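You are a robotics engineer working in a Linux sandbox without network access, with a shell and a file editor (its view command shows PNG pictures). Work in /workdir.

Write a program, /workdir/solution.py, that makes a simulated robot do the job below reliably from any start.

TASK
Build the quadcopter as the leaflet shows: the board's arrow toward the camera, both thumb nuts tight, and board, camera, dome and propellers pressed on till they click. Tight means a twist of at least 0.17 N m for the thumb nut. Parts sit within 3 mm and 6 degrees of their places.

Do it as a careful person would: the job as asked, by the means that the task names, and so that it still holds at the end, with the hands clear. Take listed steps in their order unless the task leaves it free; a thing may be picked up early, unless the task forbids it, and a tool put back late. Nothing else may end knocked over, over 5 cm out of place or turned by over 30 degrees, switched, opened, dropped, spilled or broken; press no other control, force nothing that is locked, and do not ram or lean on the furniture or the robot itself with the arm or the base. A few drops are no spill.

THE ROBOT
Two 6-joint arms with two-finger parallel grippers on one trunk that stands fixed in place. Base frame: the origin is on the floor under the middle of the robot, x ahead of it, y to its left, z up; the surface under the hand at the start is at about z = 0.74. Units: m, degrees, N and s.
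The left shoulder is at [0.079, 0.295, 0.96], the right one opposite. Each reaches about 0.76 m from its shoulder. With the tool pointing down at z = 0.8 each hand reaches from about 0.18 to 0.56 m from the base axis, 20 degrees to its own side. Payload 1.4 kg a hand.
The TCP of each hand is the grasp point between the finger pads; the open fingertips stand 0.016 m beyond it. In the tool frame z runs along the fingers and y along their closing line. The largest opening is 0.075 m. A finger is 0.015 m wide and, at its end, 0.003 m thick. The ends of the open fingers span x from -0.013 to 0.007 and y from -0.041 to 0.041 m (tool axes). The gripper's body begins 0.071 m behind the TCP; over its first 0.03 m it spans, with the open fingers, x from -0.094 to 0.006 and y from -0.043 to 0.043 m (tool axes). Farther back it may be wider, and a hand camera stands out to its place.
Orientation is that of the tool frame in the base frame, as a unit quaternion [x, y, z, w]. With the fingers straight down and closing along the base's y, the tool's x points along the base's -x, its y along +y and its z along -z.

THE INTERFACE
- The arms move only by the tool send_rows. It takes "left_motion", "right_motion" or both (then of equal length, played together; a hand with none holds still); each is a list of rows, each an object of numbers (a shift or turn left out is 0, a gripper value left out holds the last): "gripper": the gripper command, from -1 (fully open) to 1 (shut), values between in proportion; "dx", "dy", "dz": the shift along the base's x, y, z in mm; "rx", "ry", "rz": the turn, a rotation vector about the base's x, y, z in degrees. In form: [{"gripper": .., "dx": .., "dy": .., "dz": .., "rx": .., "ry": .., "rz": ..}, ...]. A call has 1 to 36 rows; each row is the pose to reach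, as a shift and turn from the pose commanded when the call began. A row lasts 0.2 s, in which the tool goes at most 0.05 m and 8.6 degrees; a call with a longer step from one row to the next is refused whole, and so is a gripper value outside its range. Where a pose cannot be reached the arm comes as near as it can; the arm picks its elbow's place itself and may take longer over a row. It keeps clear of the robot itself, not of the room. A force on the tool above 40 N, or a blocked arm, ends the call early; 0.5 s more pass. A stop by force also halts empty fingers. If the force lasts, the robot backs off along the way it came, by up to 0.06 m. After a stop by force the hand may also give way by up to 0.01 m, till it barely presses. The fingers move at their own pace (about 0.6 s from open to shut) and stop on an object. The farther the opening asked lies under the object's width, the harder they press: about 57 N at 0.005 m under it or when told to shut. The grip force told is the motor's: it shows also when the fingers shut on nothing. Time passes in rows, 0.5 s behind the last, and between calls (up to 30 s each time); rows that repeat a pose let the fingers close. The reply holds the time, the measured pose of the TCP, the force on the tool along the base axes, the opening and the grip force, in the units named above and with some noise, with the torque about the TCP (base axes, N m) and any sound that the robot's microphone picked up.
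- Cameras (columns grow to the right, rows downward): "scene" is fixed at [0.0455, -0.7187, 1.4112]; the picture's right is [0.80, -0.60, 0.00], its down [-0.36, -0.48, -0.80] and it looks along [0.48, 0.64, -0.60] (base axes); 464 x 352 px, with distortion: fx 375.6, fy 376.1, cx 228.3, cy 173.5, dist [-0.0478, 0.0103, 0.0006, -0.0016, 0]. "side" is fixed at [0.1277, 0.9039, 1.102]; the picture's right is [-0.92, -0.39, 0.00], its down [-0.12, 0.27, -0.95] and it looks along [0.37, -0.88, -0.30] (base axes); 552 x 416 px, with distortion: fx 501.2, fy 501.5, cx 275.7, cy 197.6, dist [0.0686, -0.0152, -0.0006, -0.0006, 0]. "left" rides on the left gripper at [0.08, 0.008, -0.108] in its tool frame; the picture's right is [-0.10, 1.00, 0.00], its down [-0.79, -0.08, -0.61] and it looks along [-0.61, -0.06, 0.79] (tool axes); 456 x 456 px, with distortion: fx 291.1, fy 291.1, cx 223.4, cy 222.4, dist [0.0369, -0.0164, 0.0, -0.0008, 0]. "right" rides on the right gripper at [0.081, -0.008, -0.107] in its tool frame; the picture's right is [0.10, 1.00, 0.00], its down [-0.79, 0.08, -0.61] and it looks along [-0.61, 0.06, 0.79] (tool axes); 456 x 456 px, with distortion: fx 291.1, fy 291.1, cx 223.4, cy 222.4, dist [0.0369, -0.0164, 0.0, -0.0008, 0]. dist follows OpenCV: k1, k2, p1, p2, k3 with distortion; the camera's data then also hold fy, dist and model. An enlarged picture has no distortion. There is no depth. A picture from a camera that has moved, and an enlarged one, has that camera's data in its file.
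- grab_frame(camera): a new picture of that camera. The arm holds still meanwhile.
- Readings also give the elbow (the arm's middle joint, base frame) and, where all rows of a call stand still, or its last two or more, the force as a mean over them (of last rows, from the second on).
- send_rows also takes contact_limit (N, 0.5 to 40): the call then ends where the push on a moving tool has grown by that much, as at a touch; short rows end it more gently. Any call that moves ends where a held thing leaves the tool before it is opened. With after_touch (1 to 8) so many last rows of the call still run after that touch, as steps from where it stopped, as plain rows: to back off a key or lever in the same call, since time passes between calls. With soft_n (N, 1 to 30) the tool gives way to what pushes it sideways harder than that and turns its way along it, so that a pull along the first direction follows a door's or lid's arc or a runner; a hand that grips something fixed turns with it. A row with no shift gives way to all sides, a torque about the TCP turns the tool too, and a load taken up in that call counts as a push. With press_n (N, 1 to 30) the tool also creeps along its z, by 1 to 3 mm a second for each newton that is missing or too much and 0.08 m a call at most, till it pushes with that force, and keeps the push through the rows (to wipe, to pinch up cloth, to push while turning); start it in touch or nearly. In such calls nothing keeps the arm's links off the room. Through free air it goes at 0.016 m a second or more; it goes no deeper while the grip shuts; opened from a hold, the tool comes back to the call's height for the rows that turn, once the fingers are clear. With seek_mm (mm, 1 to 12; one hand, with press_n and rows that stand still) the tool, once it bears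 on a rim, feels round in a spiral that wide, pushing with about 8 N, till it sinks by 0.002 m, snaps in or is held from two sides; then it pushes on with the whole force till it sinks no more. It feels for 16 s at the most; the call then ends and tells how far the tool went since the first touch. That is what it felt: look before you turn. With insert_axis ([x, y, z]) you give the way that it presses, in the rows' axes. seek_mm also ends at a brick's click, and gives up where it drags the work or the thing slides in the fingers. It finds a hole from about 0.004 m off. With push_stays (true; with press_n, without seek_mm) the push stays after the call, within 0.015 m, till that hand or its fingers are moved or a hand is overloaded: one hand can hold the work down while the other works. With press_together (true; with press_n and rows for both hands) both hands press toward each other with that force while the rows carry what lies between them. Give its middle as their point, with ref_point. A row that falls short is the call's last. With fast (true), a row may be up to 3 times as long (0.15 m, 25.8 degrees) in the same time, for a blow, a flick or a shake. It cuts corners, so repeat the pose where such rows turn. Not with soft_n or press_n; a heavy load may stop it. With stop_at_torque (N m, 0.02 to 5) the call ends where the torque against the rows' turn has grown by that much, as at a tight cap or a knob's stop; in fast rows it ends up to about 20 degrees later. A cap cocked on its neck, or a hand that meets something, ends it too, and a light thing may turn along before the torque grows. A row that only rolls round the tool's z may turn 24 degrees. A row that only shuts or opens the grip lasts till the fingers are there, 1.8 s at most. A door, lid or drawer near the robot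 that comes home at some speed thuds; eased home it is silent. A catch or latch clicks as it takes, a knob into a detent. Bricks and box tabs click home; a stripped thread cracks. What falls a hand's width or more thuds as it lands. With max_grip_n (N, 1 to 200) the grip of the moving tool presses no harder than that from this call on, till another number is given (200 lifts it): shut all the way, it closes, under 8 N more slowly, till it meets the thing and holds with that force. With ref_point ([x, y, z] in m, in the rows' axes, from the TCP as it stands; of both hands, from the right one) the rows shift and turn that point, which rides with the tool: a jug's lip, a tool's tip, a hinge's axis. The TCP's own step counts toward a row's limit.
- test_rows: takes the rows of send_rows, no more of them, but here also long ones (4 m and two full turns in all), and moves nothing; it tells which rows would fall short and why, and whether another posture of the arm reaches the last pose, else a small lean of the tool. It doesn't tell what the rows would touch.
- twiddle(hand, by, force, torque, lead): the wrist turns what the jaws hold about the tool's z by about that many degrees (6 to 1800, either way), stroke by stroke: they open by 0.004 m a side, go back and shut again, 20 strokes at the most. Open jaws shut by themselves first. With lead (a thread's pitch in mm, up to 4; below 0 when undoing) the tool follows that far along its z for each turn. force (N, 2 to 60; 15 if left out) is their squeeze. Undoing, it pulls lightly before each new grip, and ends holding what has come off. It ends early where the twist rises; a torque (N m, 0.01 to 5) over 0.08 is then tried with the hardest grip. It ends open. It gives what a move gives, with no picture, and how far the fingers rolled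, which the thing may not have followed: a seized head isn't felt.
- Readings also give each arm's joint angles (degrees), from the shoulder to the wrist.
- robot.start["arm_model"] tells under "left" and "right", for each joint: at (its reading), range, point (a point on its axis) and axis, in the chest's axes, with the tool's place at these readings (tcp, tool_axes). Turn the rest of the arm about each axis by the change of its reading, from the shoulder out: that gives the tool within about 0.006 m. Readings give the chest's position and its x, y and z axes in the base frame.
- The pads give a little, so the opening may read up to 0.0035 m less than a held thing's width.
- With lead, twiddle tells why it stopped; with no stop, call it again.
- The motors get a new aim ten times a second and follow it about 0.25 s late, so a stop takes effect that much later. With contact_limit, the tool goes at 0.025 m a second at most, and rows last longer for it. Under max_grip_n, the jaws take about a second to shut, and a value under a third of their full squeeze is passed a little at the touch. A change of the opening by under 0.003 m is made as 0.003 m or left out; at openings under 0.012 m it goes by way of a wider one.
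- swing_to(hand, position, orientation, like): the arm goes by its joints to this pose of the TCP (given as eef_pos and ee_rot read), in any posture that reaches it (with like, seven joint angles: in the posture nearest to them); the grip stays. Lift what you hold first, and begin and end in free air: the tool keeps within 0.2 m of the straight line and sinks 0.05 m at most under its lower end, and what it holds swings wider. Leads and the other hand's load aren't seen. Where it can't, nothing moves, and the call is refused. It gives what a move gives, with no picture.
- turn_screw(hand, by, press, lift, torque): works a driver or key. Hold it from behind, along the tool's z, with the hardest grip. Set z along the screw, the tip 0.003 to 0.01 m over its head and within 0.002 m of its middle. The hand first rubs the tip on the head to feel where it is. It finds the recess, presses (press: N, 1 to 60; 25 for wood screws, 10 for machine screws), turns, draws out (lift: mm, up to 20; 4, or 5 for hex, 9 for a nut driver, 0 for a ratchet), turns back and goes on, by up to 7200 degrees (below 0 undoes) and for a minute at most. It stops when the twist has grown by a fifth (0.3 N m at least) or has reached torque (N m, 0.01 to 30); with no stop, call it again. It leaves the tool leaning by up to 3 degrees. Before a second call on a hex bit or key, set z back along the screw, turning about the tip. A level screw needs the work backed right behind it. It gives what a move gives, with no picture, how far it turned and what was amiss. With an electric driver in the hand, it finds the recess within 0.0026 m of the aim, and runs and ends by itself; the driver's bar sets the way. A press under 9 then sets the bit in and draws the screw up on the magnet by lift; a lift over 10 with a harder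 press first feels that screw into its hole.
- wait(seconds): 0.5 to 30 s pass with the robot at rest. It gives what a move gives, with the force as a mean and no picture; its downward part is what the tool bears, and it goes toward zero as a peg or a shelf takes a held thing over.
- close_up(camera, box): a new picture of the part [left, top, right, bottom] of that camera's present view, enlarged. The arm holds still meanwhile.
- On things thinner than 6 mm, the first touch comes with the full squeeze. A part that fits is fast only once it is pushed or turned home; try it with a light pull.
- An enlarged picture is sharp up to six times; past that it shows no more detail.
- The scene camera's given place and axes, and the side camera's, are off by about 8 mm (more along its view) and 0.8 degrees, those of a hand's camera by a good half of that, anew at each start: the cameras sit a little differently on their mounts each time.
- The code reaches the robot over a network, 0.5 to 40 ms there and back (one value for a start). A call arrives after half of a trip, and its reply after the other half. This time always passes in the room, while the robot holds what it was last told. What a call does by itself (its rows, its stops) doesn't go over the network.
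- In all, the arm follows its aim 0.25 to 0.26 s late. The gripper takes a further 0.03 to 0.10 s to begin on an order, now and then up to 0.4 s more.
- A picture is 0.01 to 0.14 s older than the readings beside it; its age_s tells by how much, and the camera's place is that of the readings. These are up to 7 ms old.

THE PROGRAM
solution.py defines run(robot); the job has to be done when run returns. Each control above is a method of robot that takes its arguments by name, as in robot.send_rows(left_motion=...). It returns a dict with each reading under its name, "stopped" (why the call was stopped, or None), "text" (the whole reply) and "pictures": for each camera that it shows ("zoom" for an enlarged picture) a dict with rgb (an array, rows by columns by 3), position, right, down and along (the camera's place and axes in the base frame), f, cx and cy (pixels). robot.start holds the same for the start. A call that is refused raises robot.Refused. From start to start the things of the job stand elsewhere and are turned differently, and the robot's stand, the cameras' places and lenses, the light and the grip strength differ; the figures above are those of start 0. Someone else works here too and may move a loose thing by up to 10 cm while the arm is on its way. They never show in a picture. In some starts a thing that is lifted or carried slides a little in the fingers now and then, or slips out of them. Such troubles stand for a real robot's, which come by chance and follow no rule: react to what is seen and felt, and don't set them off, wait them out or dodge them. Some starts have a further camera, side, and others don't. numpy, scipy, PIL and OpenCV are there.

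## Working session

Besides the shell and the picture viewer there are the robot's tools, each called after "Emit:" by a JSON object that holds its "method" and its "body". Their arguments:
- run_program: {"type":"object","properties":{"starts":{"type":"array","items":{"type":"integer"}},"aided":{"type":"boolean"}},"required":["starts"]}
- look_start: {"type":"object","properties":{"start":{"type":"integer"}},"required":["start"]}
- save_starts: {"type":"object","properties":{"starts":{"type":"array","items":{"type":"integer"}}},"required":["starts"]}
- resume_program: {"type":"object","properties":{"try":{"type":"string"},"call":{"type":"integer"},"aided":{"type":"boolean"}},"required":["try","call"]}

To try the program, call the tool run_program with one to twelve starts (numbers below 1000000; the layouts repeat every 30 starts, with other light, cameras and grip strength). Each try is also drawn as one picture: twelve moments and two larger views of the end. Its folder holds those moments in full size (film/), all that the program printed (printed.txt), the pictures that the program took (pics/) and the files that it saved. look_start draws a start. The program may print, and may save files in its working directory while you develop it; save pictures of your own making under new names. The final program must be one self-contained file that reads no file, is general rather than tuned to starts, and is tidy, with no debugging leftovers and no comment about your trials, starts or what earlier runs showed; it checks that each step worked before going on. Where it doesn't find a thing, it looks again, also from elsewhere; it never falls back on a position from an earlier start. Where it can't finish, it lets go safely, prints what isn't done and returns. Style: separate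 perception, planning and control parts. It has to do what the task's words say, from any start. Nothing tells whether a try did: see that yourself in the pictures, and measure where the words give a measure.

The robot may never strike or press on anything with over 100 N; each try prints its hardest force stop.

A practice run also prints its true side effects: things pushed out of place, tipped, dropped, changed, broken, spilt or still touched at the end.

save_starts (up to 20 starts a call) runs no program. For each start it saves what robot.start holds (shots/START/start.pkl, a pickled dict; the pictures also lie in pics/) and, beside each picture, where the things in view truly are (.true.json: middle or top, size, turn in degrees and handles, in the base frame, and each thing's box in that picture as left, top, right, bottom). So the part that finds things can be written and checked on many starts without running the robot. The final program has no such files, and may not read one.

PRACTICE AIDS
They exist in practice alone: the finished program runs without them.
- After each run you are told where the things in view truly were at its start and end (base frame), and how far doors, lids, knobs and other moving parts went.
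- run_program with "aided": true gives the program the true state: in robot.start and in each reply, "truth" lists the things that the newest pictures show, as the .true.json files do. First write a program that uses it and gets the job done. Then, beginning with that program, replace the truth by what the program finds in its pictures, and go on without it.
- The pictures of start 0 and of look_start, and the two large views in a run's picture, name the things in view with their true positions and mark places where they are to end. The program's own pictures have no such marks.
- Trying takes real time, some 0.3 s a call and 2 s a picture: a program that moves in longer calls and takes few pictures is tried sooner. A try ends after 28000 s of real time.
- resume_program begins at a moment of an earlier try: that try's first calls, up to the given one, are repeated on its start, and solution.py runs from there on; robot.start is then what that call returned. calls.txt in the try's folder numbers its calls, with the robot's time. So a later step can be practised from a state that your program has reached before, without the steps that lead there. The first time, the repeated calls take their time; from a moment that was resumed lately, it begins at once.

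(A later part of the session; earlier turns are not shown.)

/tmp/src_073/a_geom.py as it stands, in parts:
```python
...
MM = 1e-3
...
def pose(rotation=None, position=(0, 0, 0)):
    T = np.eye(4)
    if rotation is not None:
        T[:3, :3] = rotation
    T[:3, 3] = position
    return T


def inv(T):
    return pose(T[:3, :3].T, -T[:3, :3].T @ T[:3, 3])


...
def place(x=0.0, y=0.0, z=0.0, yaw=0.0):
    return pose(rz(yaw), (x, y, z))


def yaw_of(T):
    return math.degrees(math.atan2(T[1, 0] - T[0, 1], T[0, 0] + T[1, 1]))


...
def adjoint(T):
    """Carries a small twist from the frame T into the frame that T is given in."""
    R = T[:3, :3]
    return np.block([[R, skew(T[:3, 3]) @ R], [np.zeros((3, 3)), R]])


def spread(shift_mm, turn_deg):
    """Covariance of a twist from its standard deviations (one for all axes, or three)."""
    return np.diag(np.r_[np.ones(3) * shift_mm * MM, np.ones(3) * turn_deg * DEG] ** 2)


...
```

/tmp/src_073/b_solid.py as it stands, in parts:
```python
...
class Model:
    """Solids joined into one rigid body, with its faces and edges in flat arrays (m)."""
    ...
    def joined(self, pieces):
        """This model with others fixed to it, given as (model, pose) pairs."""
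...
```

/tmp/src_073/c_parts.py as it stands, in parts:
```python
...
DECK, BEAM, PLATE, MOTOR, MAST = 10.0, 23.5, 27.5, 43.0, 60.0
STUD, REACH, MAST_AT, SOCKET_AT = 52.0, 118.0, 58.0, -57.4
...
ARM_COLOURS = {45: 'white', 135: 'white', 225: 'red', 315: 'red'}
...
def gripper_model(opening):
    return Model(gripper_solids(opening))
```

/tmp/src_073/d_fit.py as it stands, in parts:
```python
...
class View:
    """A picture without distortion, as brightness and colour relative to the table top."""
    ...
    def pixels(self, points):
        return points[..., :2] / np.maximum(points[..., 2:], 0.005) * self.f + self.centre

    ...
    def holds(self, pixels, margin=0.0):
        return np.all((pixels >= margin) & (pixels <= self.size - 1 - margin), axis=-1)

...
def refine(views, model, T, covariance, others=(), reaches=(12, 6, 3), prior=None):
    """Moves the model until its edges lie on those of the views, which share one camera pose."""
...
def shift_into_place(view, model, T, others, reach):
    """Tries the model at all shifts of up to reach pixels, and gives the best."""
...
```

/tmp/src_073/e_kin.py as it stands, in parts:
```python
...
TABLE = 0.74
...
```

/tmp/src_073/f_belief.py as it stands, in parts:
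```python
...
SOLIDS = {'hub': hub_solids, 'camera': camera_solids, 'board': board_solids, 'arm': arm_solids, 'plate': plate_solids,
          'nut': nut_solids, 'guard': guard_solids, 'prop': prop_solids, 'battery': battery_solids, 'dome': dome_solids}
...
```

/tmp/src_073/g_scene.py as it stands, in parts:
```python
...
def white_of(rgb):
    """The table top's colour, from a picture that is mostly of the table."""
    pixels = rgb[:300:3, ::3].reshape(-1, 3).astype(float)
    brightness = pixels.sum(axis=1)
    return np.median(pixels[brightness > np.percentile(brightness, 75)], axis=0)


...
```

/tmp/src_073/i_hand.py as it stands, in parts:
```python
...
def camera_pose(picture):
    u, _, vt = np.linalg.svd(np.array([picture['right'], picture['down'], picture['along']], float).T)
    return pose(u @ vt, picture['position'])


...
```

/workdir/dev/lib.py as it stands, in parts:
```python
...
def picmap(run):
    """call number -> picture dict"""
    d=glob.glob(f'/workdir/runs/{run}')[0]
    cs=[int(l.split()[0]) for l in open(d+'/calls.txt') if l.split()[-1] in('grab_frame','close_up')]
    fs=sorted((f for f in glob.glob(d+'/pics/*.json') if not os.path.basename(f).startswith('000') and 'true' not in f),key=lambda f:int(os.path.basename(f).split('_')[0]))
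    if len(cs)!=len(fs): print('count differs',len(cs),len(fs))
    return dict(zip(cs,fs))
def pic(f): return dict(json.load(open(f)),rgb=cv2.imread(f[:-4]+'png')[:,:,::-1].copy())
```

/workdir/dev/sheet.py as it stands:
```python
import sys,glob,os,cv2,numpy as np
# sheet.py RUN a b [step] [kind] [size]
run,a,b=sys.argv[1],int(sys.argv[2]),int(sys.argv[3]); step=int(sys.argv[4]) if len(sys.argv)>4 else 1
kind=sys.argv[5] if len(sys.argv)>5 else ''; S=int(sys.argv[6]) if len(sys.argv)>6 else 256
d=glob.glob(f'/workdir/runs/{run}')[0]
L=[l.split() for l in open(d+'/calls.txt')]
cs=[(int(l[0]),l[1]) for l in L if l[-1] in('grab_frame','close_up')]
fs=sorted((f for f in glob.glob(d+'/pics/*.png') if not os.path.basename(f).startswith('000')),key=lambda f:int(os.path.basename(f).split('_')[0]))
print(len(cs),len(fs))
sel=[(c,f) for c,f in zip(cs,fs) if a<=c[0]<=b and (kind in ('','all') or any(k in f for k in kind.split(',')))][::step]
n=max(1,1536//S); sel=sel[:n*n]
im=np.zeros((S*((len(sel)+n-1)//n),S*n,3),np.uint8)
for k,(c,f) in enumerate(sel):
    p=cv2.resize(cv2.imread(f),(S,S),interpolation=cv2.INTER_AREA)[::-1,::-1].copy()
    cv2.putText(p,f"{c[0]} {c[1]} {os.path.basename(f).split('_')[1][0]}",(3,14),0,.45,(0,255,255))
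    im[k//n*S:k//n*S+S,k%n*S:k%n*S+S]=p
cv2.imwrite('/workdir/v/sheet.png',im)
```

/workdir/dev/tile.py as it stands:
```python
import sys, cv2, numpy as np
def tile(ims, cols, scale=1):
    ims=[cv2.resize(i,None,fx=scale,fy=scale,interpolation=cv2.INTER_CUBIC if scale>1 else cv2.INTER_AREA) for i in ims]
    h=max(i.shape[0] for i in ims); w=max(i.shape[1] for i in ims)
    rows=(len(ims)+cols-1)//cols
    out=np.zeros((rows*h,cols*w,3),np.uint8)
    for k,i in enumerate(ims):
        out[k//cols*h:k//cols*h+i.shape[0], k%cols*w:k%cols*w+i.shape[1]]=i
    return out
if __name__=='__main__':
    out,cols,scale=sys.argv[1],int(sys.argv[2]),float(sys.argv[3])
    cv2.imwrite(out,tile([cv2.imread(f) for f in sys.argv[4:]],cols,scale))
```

View /workdir/v/ends.png

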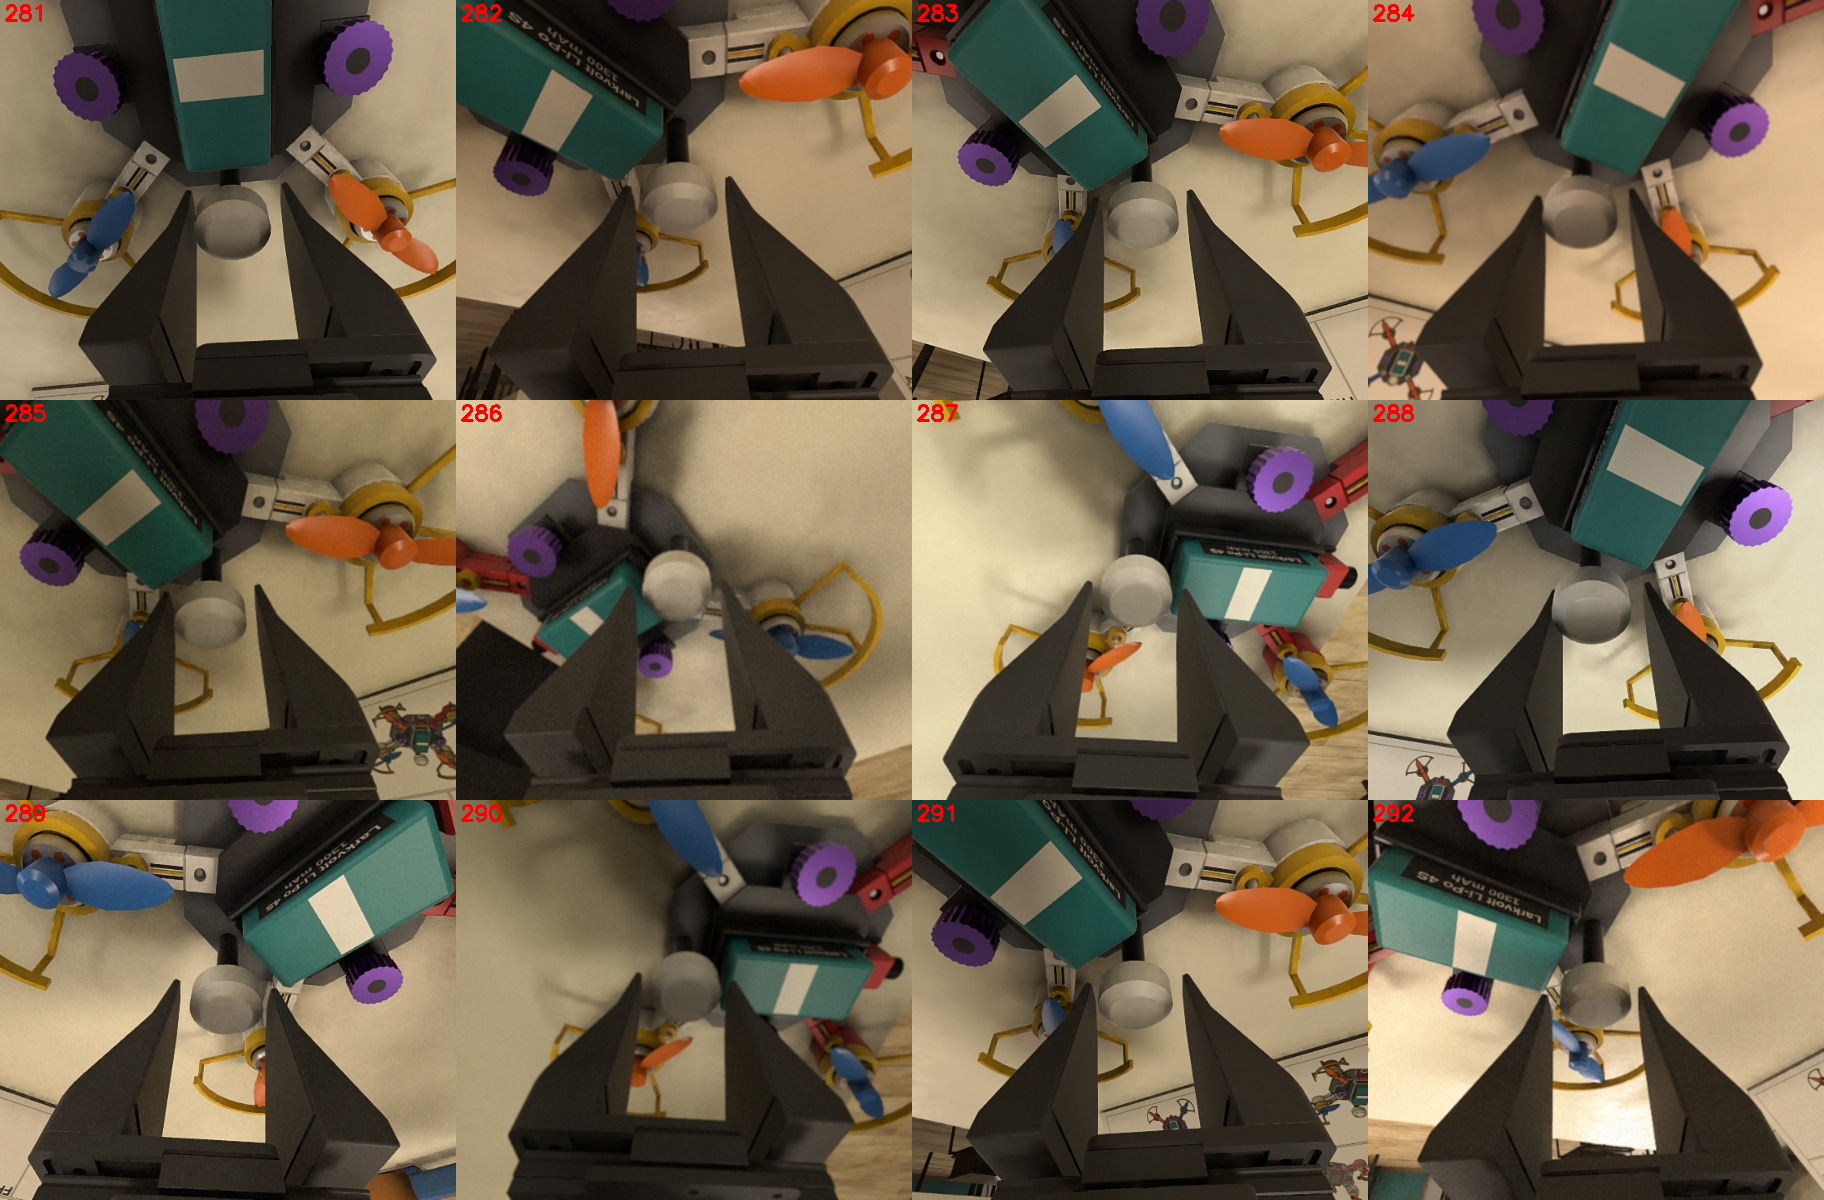

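View /workdir/runs/073_start291/film.png

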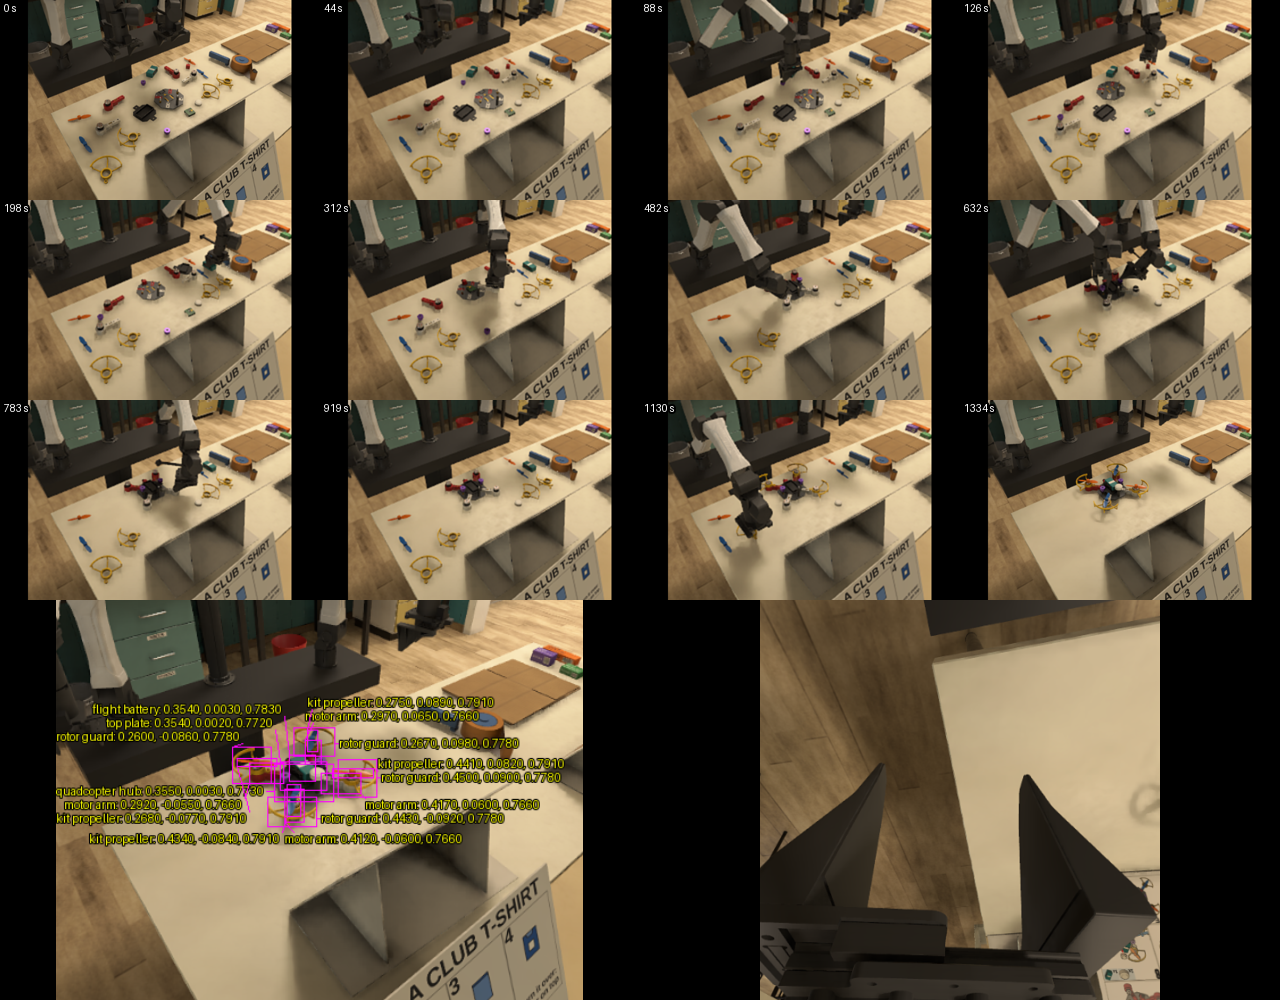

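```bash
cd /workdir; cat dev/swiv.py; grep -n "def truth_asides" -A14 dev/hooks.py; sed -n 1,171p src/i_hand.py
```

```text
"""swiv.py RUN FIRST LAST: swivel of each arm on the hub in every picture of a try"""
exec(open('/workdir/dev/lib.py').read())
run,first,last=sys.argv[1],int(sys.argv[2]),int(sys.argv[3])
pm=picmap(run); DEV.f=open('/dev/null','w')
d=glob.glob(f'/workdir/runs/{run}')[0]
cs=sorted(int(f.split('_')[-1][:-4]) for f in glob.glob(d+'/snap_*.pkl'))
ev={int(l.split()[0]):' '.join(l.split()[2:6]) for l in open(d+'/log.txt') if l.split()[2] in('MOVE','HOLDER','gripped','SETBACK')}
PIV=place(-69*MM); C=adjoint(PIV)@spread((.2,.2,.1),(.1,.1,3))@adjoint(PIV).T
cur=None
for c in range(first,last):
    if c in ev: print(c,ev[c])
    if c not in pm: continue
    s=max(x for x in cs if x<c)
    if s!=cur: b=load(run,s); cur=s; sc=b.scene; hub=sc.hub
    p=pic(pm[c])
    if p['f']>300: continue
    hand=b.hands[0] if pm[c].endswith('left.json') else b.hands[1]
    hand.read=camera_pose(p)@inv(hand.told_mount); hand.held=None; hand.opening=.036
    for h in b.hands:
        if h is not hand: h.read=place(0,h.side*.8,1.2)@pose(DOWN) if False else h.read
    view=hand.view=View(p,hand.white); sc.belief.note_move(hand); sc.belief.doubt(hub,2,2)
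    if not sc._follow(hand,view,hub): continue
    seats=[s_ for s_ in b.steps[2] if s_.part]
    for _ in range(2):
        T,cov=sc.belief.expect(hand,hub)
        whole=refine([view],sc.whole(hub),T,cov,sc._around(hand,view,[hub],True),(5,3)); T=whole.T
        gr=sc._around(hand,view,[hub],True); items=[(q.model,T@inv(hub.T)@q.T,q) for q in sc.parts if q.rides_on(hub)]
        core=refine([view],hub.model,T,spread((.5,.5,.1),(.1,.1,2)),gr+[(m,t) for m,t,q in items],(4,3))
        out=[]
        for st in seats:
            a=st.part; oth=gr+[(hub.model,core.T)]+[(m,t) for m,t,q in items if q is not a and not q.rides_on(a)]
            f=refine([view],sc.whole(a),T@a.local,C,oth,(6,4,3),core.T@st.local)
            o=twist_of(inv(core.T@st.local)@f.T)/U
            ok=f.count>25 and f.score>.6
            if ok: a.local=inv(T)@f.T; a.local=place(*a.local[:2,3],0,yaw_of(a.local))
            out.append(f'{o[1]:+5.1f}' if ok else '    .')
    print(f'  {c} {hand.name:5} hub {yaw_of(hand.T@hand.mount@core.T):6.1f} ({core.count:.0f} {core.score:.2f})  motors aside',*out)
31:def truth_asides():
32-    if not TRUTH: return ''
33-    t=TRUTH['all']; h=next(x for x in t if x['name']=='quadcopter hub'); out=[]
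34-    for k in (45,135,225,315):
35-        a=math.radians(h['yaw']+k); u=np.array([math.cos(a),math.sin(a)]); n=np.array([-u[1],u[0]]); c=np.array(h['centre'][:2]); s=''
36-        for name,r in (('motor arm',.085),('kit propeller',.118),('rotor guard',.13)):
37-            for x in t:
38-                d=np.array(x['centre'][:2])-c
39-                if x['name']==name and length(d-r*u)<.012: s+=f" {name.split()[1][0]}{d@n*1000:+.1f}"+(f"({(x['yaw']-h['yaw']-k+180)%360-180:+.0f})" if r<.1 else '')
40-        out.append(s)
41-    return f"TRUTH@{TRUTH['call']} hub {h['yaw']}"+' |'.join(out)
42-class Spy:
43-    def __init__(s,r): s._r=r; s.start=r.start; s.Refused=r.Refused
44-    def __getattr__(s,k):
45-        f=getattr(s._r,k)
# ======================================================================================
# Control: moving one hand
# ======================================================================================

# How far each joint gives under a torque (degrees per N m).
GIVE = np.array([0.72, 0.72, 0.72, 4.6, 4.6, 4.6])


def camera_pose(picture):
    u, _, vt = np.linalg.svd(np.array([picture['right'], picture['down'], picture['along']], float).T)
    return pose(u @ vt, picture['position'])


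class Hand:
    """Moves one tool through true poses, allowing for the arm's errors and for its joints' friction."""

    def __init__(self, robot, name):
        self.robot, self.name, self.side = robot, name, 1 if name == 'left' else -1
        self.linkage = Linkage(robot.start['arm_model'][name], np.array(robot.start['chest position']))
        self.gauge = Gauge(self.linkage)
        self.friction, self.bias = np.array([0.15, 0.34, 0.15, 0.15, 0.2, 0.22]), np.zeros(6)
        self.held, self.taken, self.width, self.balks = None, None, None, 0
        self.clicked = self.pressing = self.swaying = False
        self._note(robot.start)
        self.command, self.in_step = self.read, False
        self.told_mount = inv(self.read) @ camera_pose(robot.start['pictures'][name])
        self.mount, self.white, self.view, self.zoom = self.told_mount, None, None, None

    def _note(self, reply):
        self.reply, self.opening = reply, reply[self.name + '_width']
        self.clicked |= any(sound in str(reply.get('heard')) for sound in ('snap', 'click'))
        self.read = pose(Rotation.from_quat(reply[self.name + '_ee_rot']).as_matrix(), reply[self.name + '_eef_pos'])
        return reply

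    @property
    def angles(self):
        return self.linkage.solve(self.read)

    @property
    def T(self):
        return self.gauge.truly(self.angles)[0]

    @property
    def gripping(self):
        return self.reply[self.name + '_grasp_force'] > 5

    @property
    def holding(self):
        """Whether the fingers still stand as they did on the part that they took."""
        return self.gripping and self.opening > max(self.width - 0.007, 0.004)

    def picture(self, box=None):
        """A picture of this hand's camera, enlarged if a box is given; it is taken anew while the arm still sways."""
        for _ in range(3):
            if self.swaying:
                self._note(self.robot.wait(seconds=0.5))
            if box is None:
                picture = self.robot.grab_frame(camera=self.name)['pictures'][self.name]
            else:
                picture = self.robot.close_up(camera=self.name, box=box)['pictures']['zoom']
            before, self.read = self.read, camera_pose(picture) @ inv(self.told_mount)
            self.swaying = length((self.read - before)[:3, 3]) > 3 * MM
            if not self.swaying:
                break
        return picture

    def _rows(self, commands, step):
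        """Splits a path of commanded poses into steps that are short enough."""
        before = self.command
        for T in commands:
            shift, swing = T[:3, 3] - before[:3, 3], turn_of(T[:3, :3] @ before[:3, :3].T)
            n = max(1, math.ceil(length(shift) / step), math.ceil(length(swing) / (8.3 * DEG)))
            yield from (pose(turn(swing * k / n) @ before[:3, :3], before[:3, 3] + shift * k / n)
                        for k in range(1, n + 1))
            before = T

    def _send(self, commands, opening=None, **options):
        rows = []
        for T in commands:
            values = np.r_[(T[:3, 3] - self.command[:3, 3]) / MM, turn_of(T[:3, :3] @ self.command[:3, :3].T) / DEG]
            rows.append(dict(zip(('dx', 'dy', 'dz', 'rx', 'ry', 'rz'), values.round(3).tolist())))
            if opening is not None:
                rows[-1]['gripper'] = float(np.clip(1 - 2 * opening / WIDE, -1, 1))
        reply = self._note(self.robot.send_rows(**{self.name + '_motion': rows}, **options))
        self.command, self.swaying = commands[-1], length((commands[-1] - self.command)[:3, 3]) > 0.1
        log('rows', self.name, len(rows), options, reply)
        if reply['stopped'] or 'press_n' in options:
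            self.command, self.in_step = self.read, False
        elif 'out of reach' in reply['text']:
            self.command, self.in_step = self.linkage.frames(self.angles + self.bias)[0], False
        return reply

    def get_in_step(self):
        """Makes the commanded pose a known one again, if the arm can take it; for free air only."""
        if not self.in_step:
            T = self.read
            with contextlib.suppress(self.robot.Refused):
                self._note(self.robot.swing_to(hand=self.name, position=T[:3, 3].tolist(),
                                               orientation=Rotation.from_matrix(T[:3, :3]).as_quat().tolist(),
                                               like=self.reply[self.name + '_joint angles']))
                self.command, self.in_step = T, True

    def follow(self, poses, step=0.045, opening=None, free=True, **options):
        """Goes through true poses, by at most step a row; false if the move was stopped."""
        before, lead, commands = self.angles, np.zeros(6), []
        for T in poses:
            q = self.gauge.joints(T)
            lead = np.clip(lead + (q - before) / 0.15, -1, 1)
            commands.append(self.linkage.frames(q + self.bias + lead * self.friction)[0])
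            before = q
        rows = list(self._rows(commands, step))
        while rows:
            turned = [length(turn_of(T[:3, :3] @ self.command[:3, :3].T)) > 160 * DEG for T in rows[:36]]
            n = turned.index(True) if any(turned) else len(turned)
            stopped = self._send(rows[:n], opening, **options)['stopped']
            if stopped:
                # A finger that still touched a part which was let go stops the call as it comes clear.
                return self.held is None and 'left the tool' in stopped and self.line(poses[-1], free=False)
            rows = rows[n:]
        log('Q', self.name, free, self.in_step, self.held is not None, before, self.angles, lead, self.bias, self.friction)
        if free and self.in_step and before[2] > 60:
            miss = np.clip(before - self.angles, -0.4, 0.4)
            self.bias = np.clip(self.bias + 0.15 * miss, -1.5, 1.5)
            self.friction = np.clip(self.friction + 0.1 * miss * lead, 0.03, 1.0)
        return True

    def line(self, goal, step=0.03, **options):
        """Goes to a pose along a straight line."""
        start = self.T
        shift, swing = goal[:3, 3] - start[:3, 3], turn_of(goal[:3, :3] @ start[:3, :3].T)
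        n = max(1, math.ceil(length(shift) / step))
        return self.follow([pose(turn(swing * k / n) @ start[:3, :3], start[:3, 3] + shift * k / n)
                            for k in range(1, n + 1)], **options)

    def sweep(self, goal):
        """Poses on the way to a goal, as the joints would go there."""
        start, end = self.angles, self.gauge.joints(goal)
        poses = [self.gauge.truly(start + (end - start) * s)[0] for s in np.linspace(0, 1, 5)]
        n = 4 * max(max(length(b[:3, 3] - a[:3, 3]) / 0.043, length(turn_of(b[:3, :3] @ a[:3, :3].T)) / (7.6 * DEG))
                    for a, b in zip(poses, poses[1:]))
        return [self.gauge.truly(start + (end - start) * s)[0] for s in np.linspace(0, 1, math.ceil(n) + 2)[1:]]

    def set_opening(self, opening):
        """Moves the fingers; if a jolt halts them, they are told again."""
        if self._send([self.command], opening)['stopped']:
            self._send([self.command], opening)

    def press(self, force):
        """Pushes straight down with a force, which stays until the hand is moved."""
        self._send([self.command] * 12, press_n=force, insert_axis=[0, 0, -1], push_stays=True)
        self.pressing = force > 1

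    def ease(self):
        if self.pressing:
            self.press(1)

    def bear_down(self, force):
        """Aims each joint beyond where it stands by what it gives while the fingertips bear a weight."""
        joints = self.linkage.frames(self.angles)[1]
        torques = -force * np.cross(joints[:, 1], apply(self.read, (0, 0, 0.016)) - joints[:, 0])[:, 2]
        self._send(list(self._rows([self.linkage.frames(self.angles + self.bias + GIVE * torques)[0]], 0.006)))

    def shove(self, force):
        """Pushes down harder than press can, by aiming deep and stopping at a force."""
        self.pressing = self.line(raised(self.T, -0.08), free=False, contact_limit=force)
        self.ease()

    @property
    def torque(self):
        """The torque that resists a clockwise turn about the vertical."""
        return self.reply[self.name + '_torque'][2]
```

```bash
cd /workdir; cat > dev/meas.py <<'E'
"""meas.py RUN x y yaw FIRST [LAST]: how far each motor stands aside of its place on the hub, from the wide pictures of any try"""
exec(open('/workdir/dev/lib.py').read())
run=sys.argv[1]; H=place(float(sys.argv[2])*MM,float(sys.argv[3])*MM,TABLE,float(sys.argv[4])); first=int(sys.argv[5]); last=int(sys.argv[6]) if len(sys.argv)>6 else 9999
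pm=picmap(run); M=lambda k,c:Model(SOLIDS[k](c)); at=lambda x=0,y=0,z=0,yaw=0:place(x*MM,y*MM,z*MM,yaw)
base=M('hub','grey').joined([(M('camera','red'),at(0,SOCKET_AT,DECK))]+[(M('nut','purple'),at(s*STUD,0,PLATE)) for s in(-1,1)])
loose=[(M('plate','black'),at(0,0,BEAM))]; batt=(M('battery','teal'),at(0,0,PLATE))
seats={y:place(yaw=y)@at(REACH) for y in ARM_COLOURS}; guard=M('guard','yellow')
var={y:[M('arm',c),M('arm',c).joined([(guard,at(z=BEAM))])] for y,c in ARM_COLOURS.items()}
PIV=place(-69*MM); C=adjoint(PIV)@spread((.25,.25,.1),(.1,.1,3))@adjoint(PIV).T
white={}; mount={}
for n in('left','right'):
    white[n]=white_of(pic([f for c,f in pm.items() if f.endswith(n+'.json')][0])['rgb'])
loc=dict(seats); has={y:0 for y in seats}; rows=[]
for c,f in pm.items():
    if not first<=c<=last or 'zoom' in f: continue
    n='left' if f.endswith('left.json') else 'right'; p=pic(f); v=View(p,white[n]); T=inv(camera_pose(p))@H
    if not(0.08<T[2,3]<0.33 and v.holds(v.pixels(T[:3,3]),-10)): continue
    told=np.array([[-.1,1,0],[-.79,-.08,-.61],[-.61,-.06,.79]] if n=='left' else [[.1,1,0],[-.79,.08,-.61],[-.61,.06,.79]]).T
    u,_,vt=np.linalg.svd(told); G=inv(pose(u@vt,(.08,.008*(1 if n=='left' else -1),-.108)))
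    g=max(((gripper_model(o),shift_into_place(v,gripper_model(o),G,[],20)) for o in(0,.015,.025,.036,.046,.052,.075)),key=lambda x:x[1].score); gr=[(g[0],g[1].T)]
    def whole(): return base.joined(loose+[(var[y][has[y]],loc[y]) for y in seats])
    T=max((shift_into_place(v,whole(),T@place(yaw=a),gr,45) for a in(-6,-3,0,3,6)),key=lambda f:f.score).T
    T=refine([v],whole(),T,spread(6,4),gr,(12,8,5,3)).T
    for it in range(3):
        w=refine([v],whole(),T,spread(2,1),gr,(5,3)); T=w.T
        arms=[(var[y][has[y]],T@loc[y]) for y in seats]; ls=[(m,T@t) for m,t in loose]
        core=refine([v],base,T,spread((.5,.5,.1),(.1,.1,2)),gr+ls+arms,(4,3)); out=[]
        for k,y in enumerate(seats):
            oth=gr+ls+[(base,core.T)]+arms[:k]+arms[k+1:]
            fs=[refine([v],m,T@loc[y],C,oth,(6,4,3),core.T@seats[y]) for m in var[y]]
            j=int(np.argmax([(x.score-.45)*x.count for x in fs])); a=fs[j]; ok=a.count>40 and a.score>.55 and w.score>.45
            if ok: has[y]=j; l=inv(core.T)@a.T; loc[y]=place(*l[:2,3],0,yaw_of(l))
            out.append((inv(core.T@seats[y])@a.T)[1,3]/MM if ok else np.nan)
        T=core.T
    if w.score>.45 and core.count>120 and core.score>.5:
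        rows.append((c,*out)); 
        if os.environ.get('V'): print(c,n[0],f'{w.score:.2f} core {core.score:.2f} {core.count:.0f}',*[f'{o:+5.1f}{" g"[has[y]]}' if o==o else '    . ' for o,y in zip(out,seats)])
R=np.array(rows); import warnings; warnings.simplefilter('ignore')
for part in np.array_split(R,4): print(run,int(part[0,0]),int(part[-1,0]),np.nanmedian(part[:,1:],axis=0),np.isfinite(part[:,1:]).sum(axis=0))
E
(V=1 python3 dev/meas.py 073_start290 371 -43 -94 600 > /tmp/m290.txt 2>&1 &  python3 dev/meas.py 073_start284 355 -2 -89 750 > /tmp/m284.txt 2>&1 & python3 dev/meas.py 073_start283 371 23 -97 750 > /tmp/m283.txt 2>&1; wait); cat /tmp/m290.txt /tmp/m284.txt /tmp/m283.txt; nproc
```

```text
608 r 0.61 core 0.54 248  +0.4   -2.7      .   +1.5 
617 r 0.62 core 0.51 281  -0.1   -4.1      .   +0.5 
634 r 0.63 core 0.55 233  +0.6   -1.1      .   +0.8 
638 r 0.63 core 0.53 266  -0.5   -4.0      .   +0.0 
643 r 0.73 core 0.66 214  +0.6   +0.2   -1.2   +0.2 
652 l 0.76 core 0.64 126     .   +0.0   -1.6   +0.5 
666 l 0.79 core 0.73 206  +0.7   +0.5   +0.0   +0.5 
675 r 0.68 core 0.67 228  +0.5   -0.1   -0.2   +1.6 
677 r 0.66 core 0.59 250     .   +0.5   -0.4   +1.6 
683 l 0.75 core 0.71 211  -0.0   -0.5   -0.5      . 
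685 l 0.75 core 0.73 242  +0.4   -0.4   -0.5      . 
703 l 0.77 core 0.73 275  +0.8   -0.4   -0.6      . 
720 l 0.77 core 0.76 281  +0.7   -0.4   -0.7      . 
737 l 0.78 core 0.78 282  +0.9   -0.9   -1.0      . 
756 l 0.76 core 0.75 178  +2.2   -1.3   -1.6   +2.2 
761 r 0.74 core 0.70 212  +1.8   -1.2   -1.7   +2.2 
768 r 0.74 core 0.69 219  +1.9   -1.1   -1.5   +2.3 
805 l 0.80 core 0.75 211  -1.5   -1.1   -1.8   -0.6 
813 l 0.73 core 0.73 221  -1.0   -1.7   -2.3   -0.5 
815 l 0.72 core 0.69 260  -1.6   -1.6   -2.1   -0.8 
821 r 0.64 core 0.55 248  -0.5   -0.7      .   +0.2 
823 r 0.63 core 0.51 261  -0.1   -0.9      .   +0.5 
841 r 0.63 core 0.57 283  -0.9   -1.1      .   +0.0 
857 r 0.72 core 0.71 304  -2.0   -1.5   -1.6   -0.3 
863 r 0.73 core 0.70 213  -1.1   -1.0   -1.5   -0.3 
882 l 0.76 core 0.83 131  -0.9   -1.1      .      . 
886 l 0.72 core 0.82 147  -1.1   -1.2      .      . 
896 l 0.78 core 0.81 164  -1.3   -1.0g     .      . 
943 l 0.63 core 0.67 177  +0.9g     .   -0.8      . 
947 l 0.63 core 0.70 192     .   -2.1g     .   -0.8 
951 l 0.65 core 0.76 205     .   -1.3g     .      . 
961 l 0.79 core 0.78 201     .   -1.2g  -1.6g     . 
1120 r 0.67 core 0.58 209  -0.0g  -0.7g     .   -1.1 
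1124 r 0.66 core 0.60 213  -0.1g  -0.7g     .   -1.6 
1134 r 0.63 core 0.61 208  -0.1g  -1.0g     .      . 
1151 l 0.58 core 0.70 280  -0.3g  -1.3g     .      . 
1155 l 0.65 core 0.71 295  -0.3g  -1.3g  -1.4   -0.4g
1178 l 0.66 core 0.75 290  -0.2g  -1.3g  -1.3   -0.3g
1212 r 0.52 core 0.60 247     .      .   -1.3g  -0.3g
1216 r 0.52 core 0.58 244     .      .   -1.4g  -0.2g
1228 r 0.51 core 0.56 251     .      .      .   -0.4 
073_start290 608 685 [ 0.44 -0.37 -0.5   0.53] [ 9 11  7  9]
073_start290 703 821 [ 0.75 -1.11 -1.59  0.16] [10 10  9  7]
073_start290 823 951 [-0.98 -1.06 -1.49 -0.27] [8 9 3 5]
073_start290 961 1228 [-0.17 -1.19 -1.35 -0.35] [6 7 5 7]
073_start284 752 827 [-0.29 -0.94  0.66 -0.31] [9 9 8 7]
073_start284 845 946 [ 1.1  -1.3  -0.87  0.37] [ 7 10 10  7]
073_start284 952 1113 [ 0.69 -1.18 -0.71  0.98] [10  8  6  7]
073_start284 1226 1307 [ 0.32 -1.5  -1.14  0.61] [6 9 3 5]
073_start283 764 862 [1.51 0.36 1.42 0.78] [8 7 6 7]
073_start283 864 1038 [ 1.28 -0.18  0.81  0.61] [5 9 6 2]
073_start283 1042 1211 [ 1.85 -0.06  0.6   0.74] [8 8 7 6]
073_start283 1215 1333 [ 1.38 -0.3   0.69  0.49] [8 8 2 4]
2
```

```bash
cd /workdir; cat runs/073_start286/printed.txt; ls runs/073_start286 | head; awk '$2>150 && $2<420' runs/073_start286/calls.txt | awk '{d=$2-p; p=$2; if (d>2.6 && NR>1) print $0, "dt", d}' | head -50 | tr '\n' ';'
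```

```text
Setback: the green board does not click.
calls.txt
film
film.png
pics
printed.txt
solution.py
173 160.4 s send_rows dt 2.9;190 171.3 s send_rows dt 3;196 178.1 s send_rows dt 2.9;197 181.1 s send_rows dt 3;198 184.0 s send_rows dt 2.9;199 186.9 s send_rows dt 2.9;200 189.8 s send_rows dt 2.9;201 192.8 s send_rows dt 3;209 201.8 s send_rows dt 3.2;233 225.6 s send_rows dt 3.7;243 234.5 s send_rows dt 3.2;255 242.6 s send_rows dt 3;256 245.5 s send_rows dt 2.9;257 248.5 s send_rows dt 3;258 251.4 s send_rows dt 2.9;270 261.0 s send_rows dt 3.1;271 263.9 s send_rows dt 2.9;272 266.8 s send_rows dt 2.9;273 269.8 s send_rows dt 3;274 273.8 s send_rows dt 4;277 278.9 s send_rows dt 2.8;287 287.9 s send_rows dt 3.3;296 296.2 s send_rows dt 3;308 304.2 s send_rows dt 3.1;309 307.1 s send_rows dt 2.9;310 310.0 s send_rows dt 2.9;317 317.8 s send_rows dt 3.9;327 326.1 s send_rows dt 2.9;345 338.8 s send_rows dt 3;402 380.2 s send_rows dt 3.3;403 383.8 s send_rows dt 3.6;413 394.3 s send_rows dt 5.1;431 406.6 s send_rows dt 3;
```

```bash
cd /workdir; python3 dev/sheet.py 073_start286 240 314 1 zoom 300
```

```text
508 508
```

View /workdir/v/sheet.png

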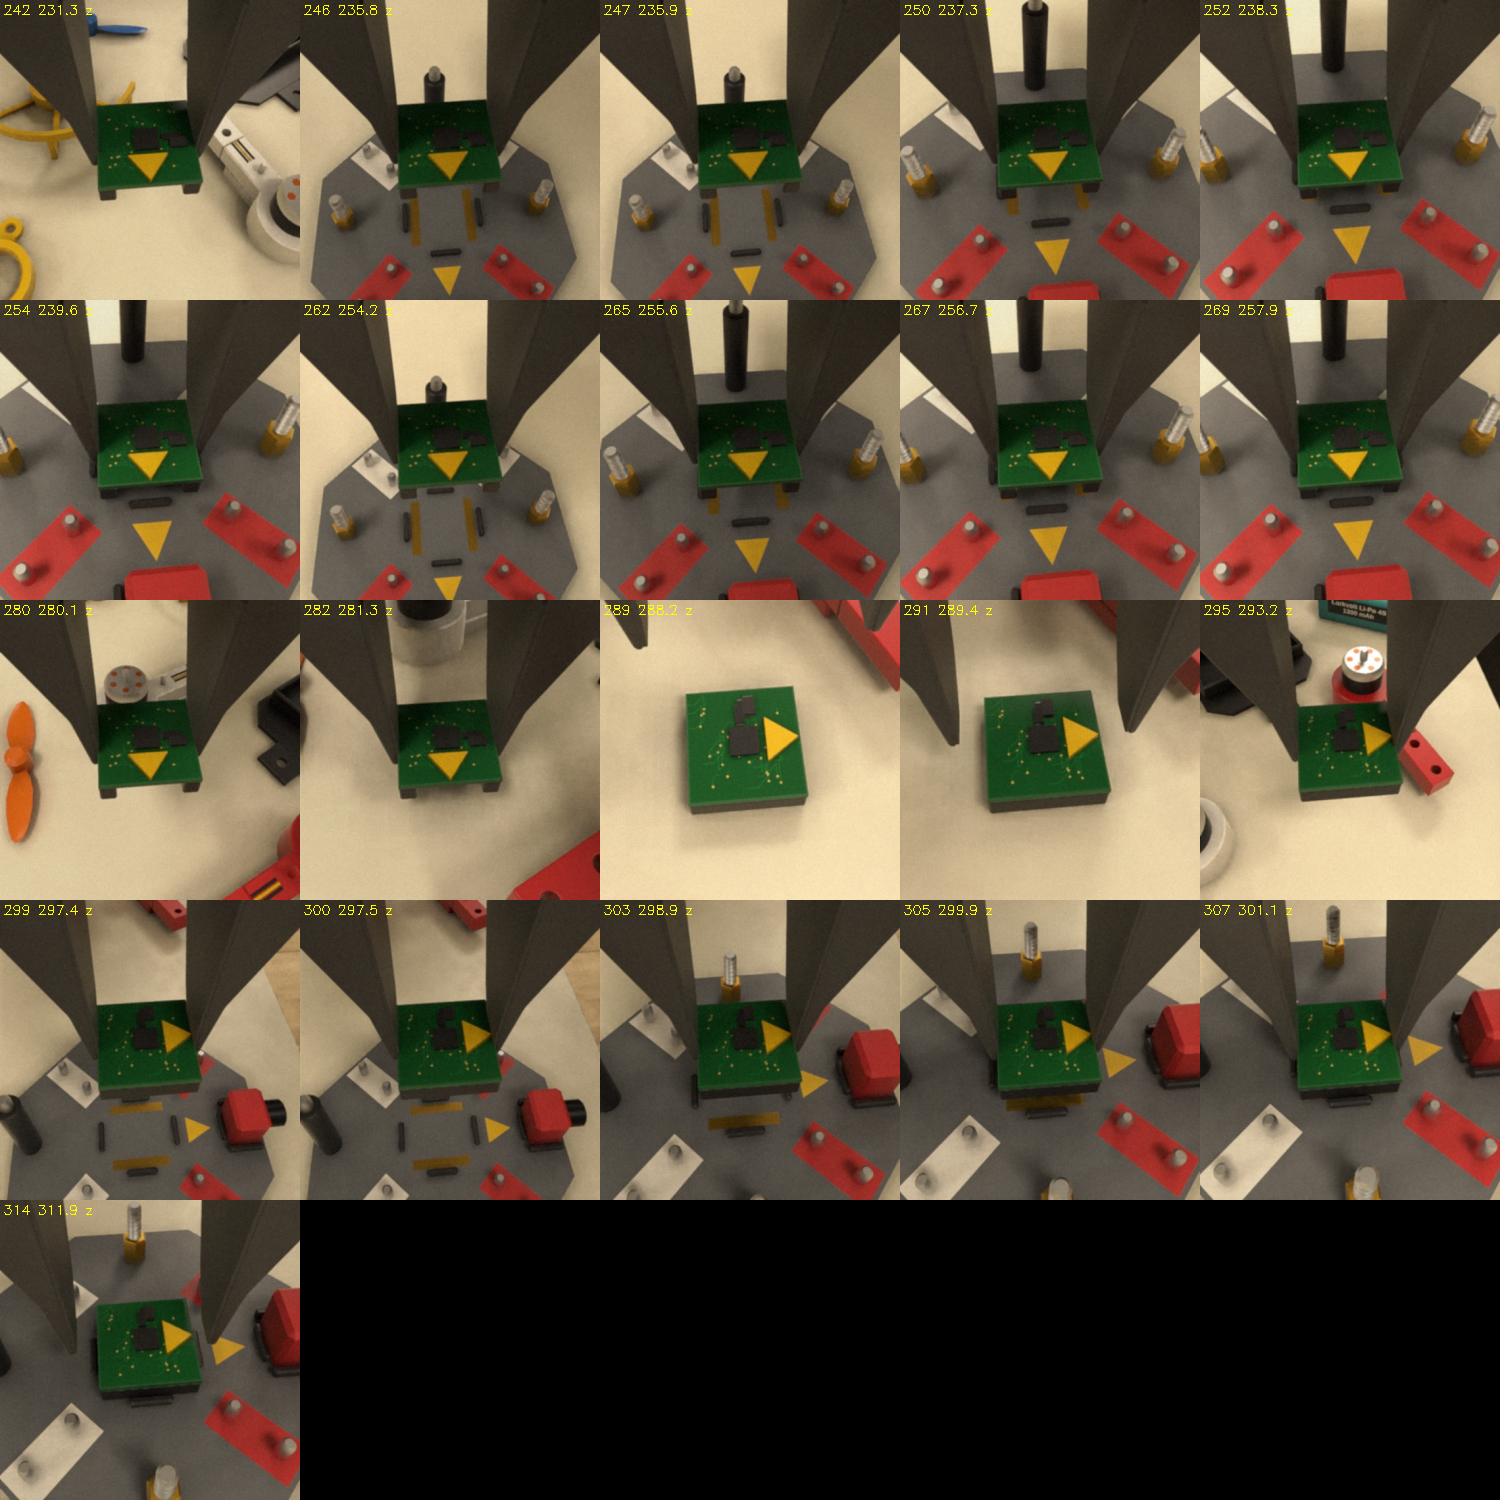

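```bash
cd /workdir; cmp solution.py /tmp/solution_073.py && echo same
```

```text
same
```

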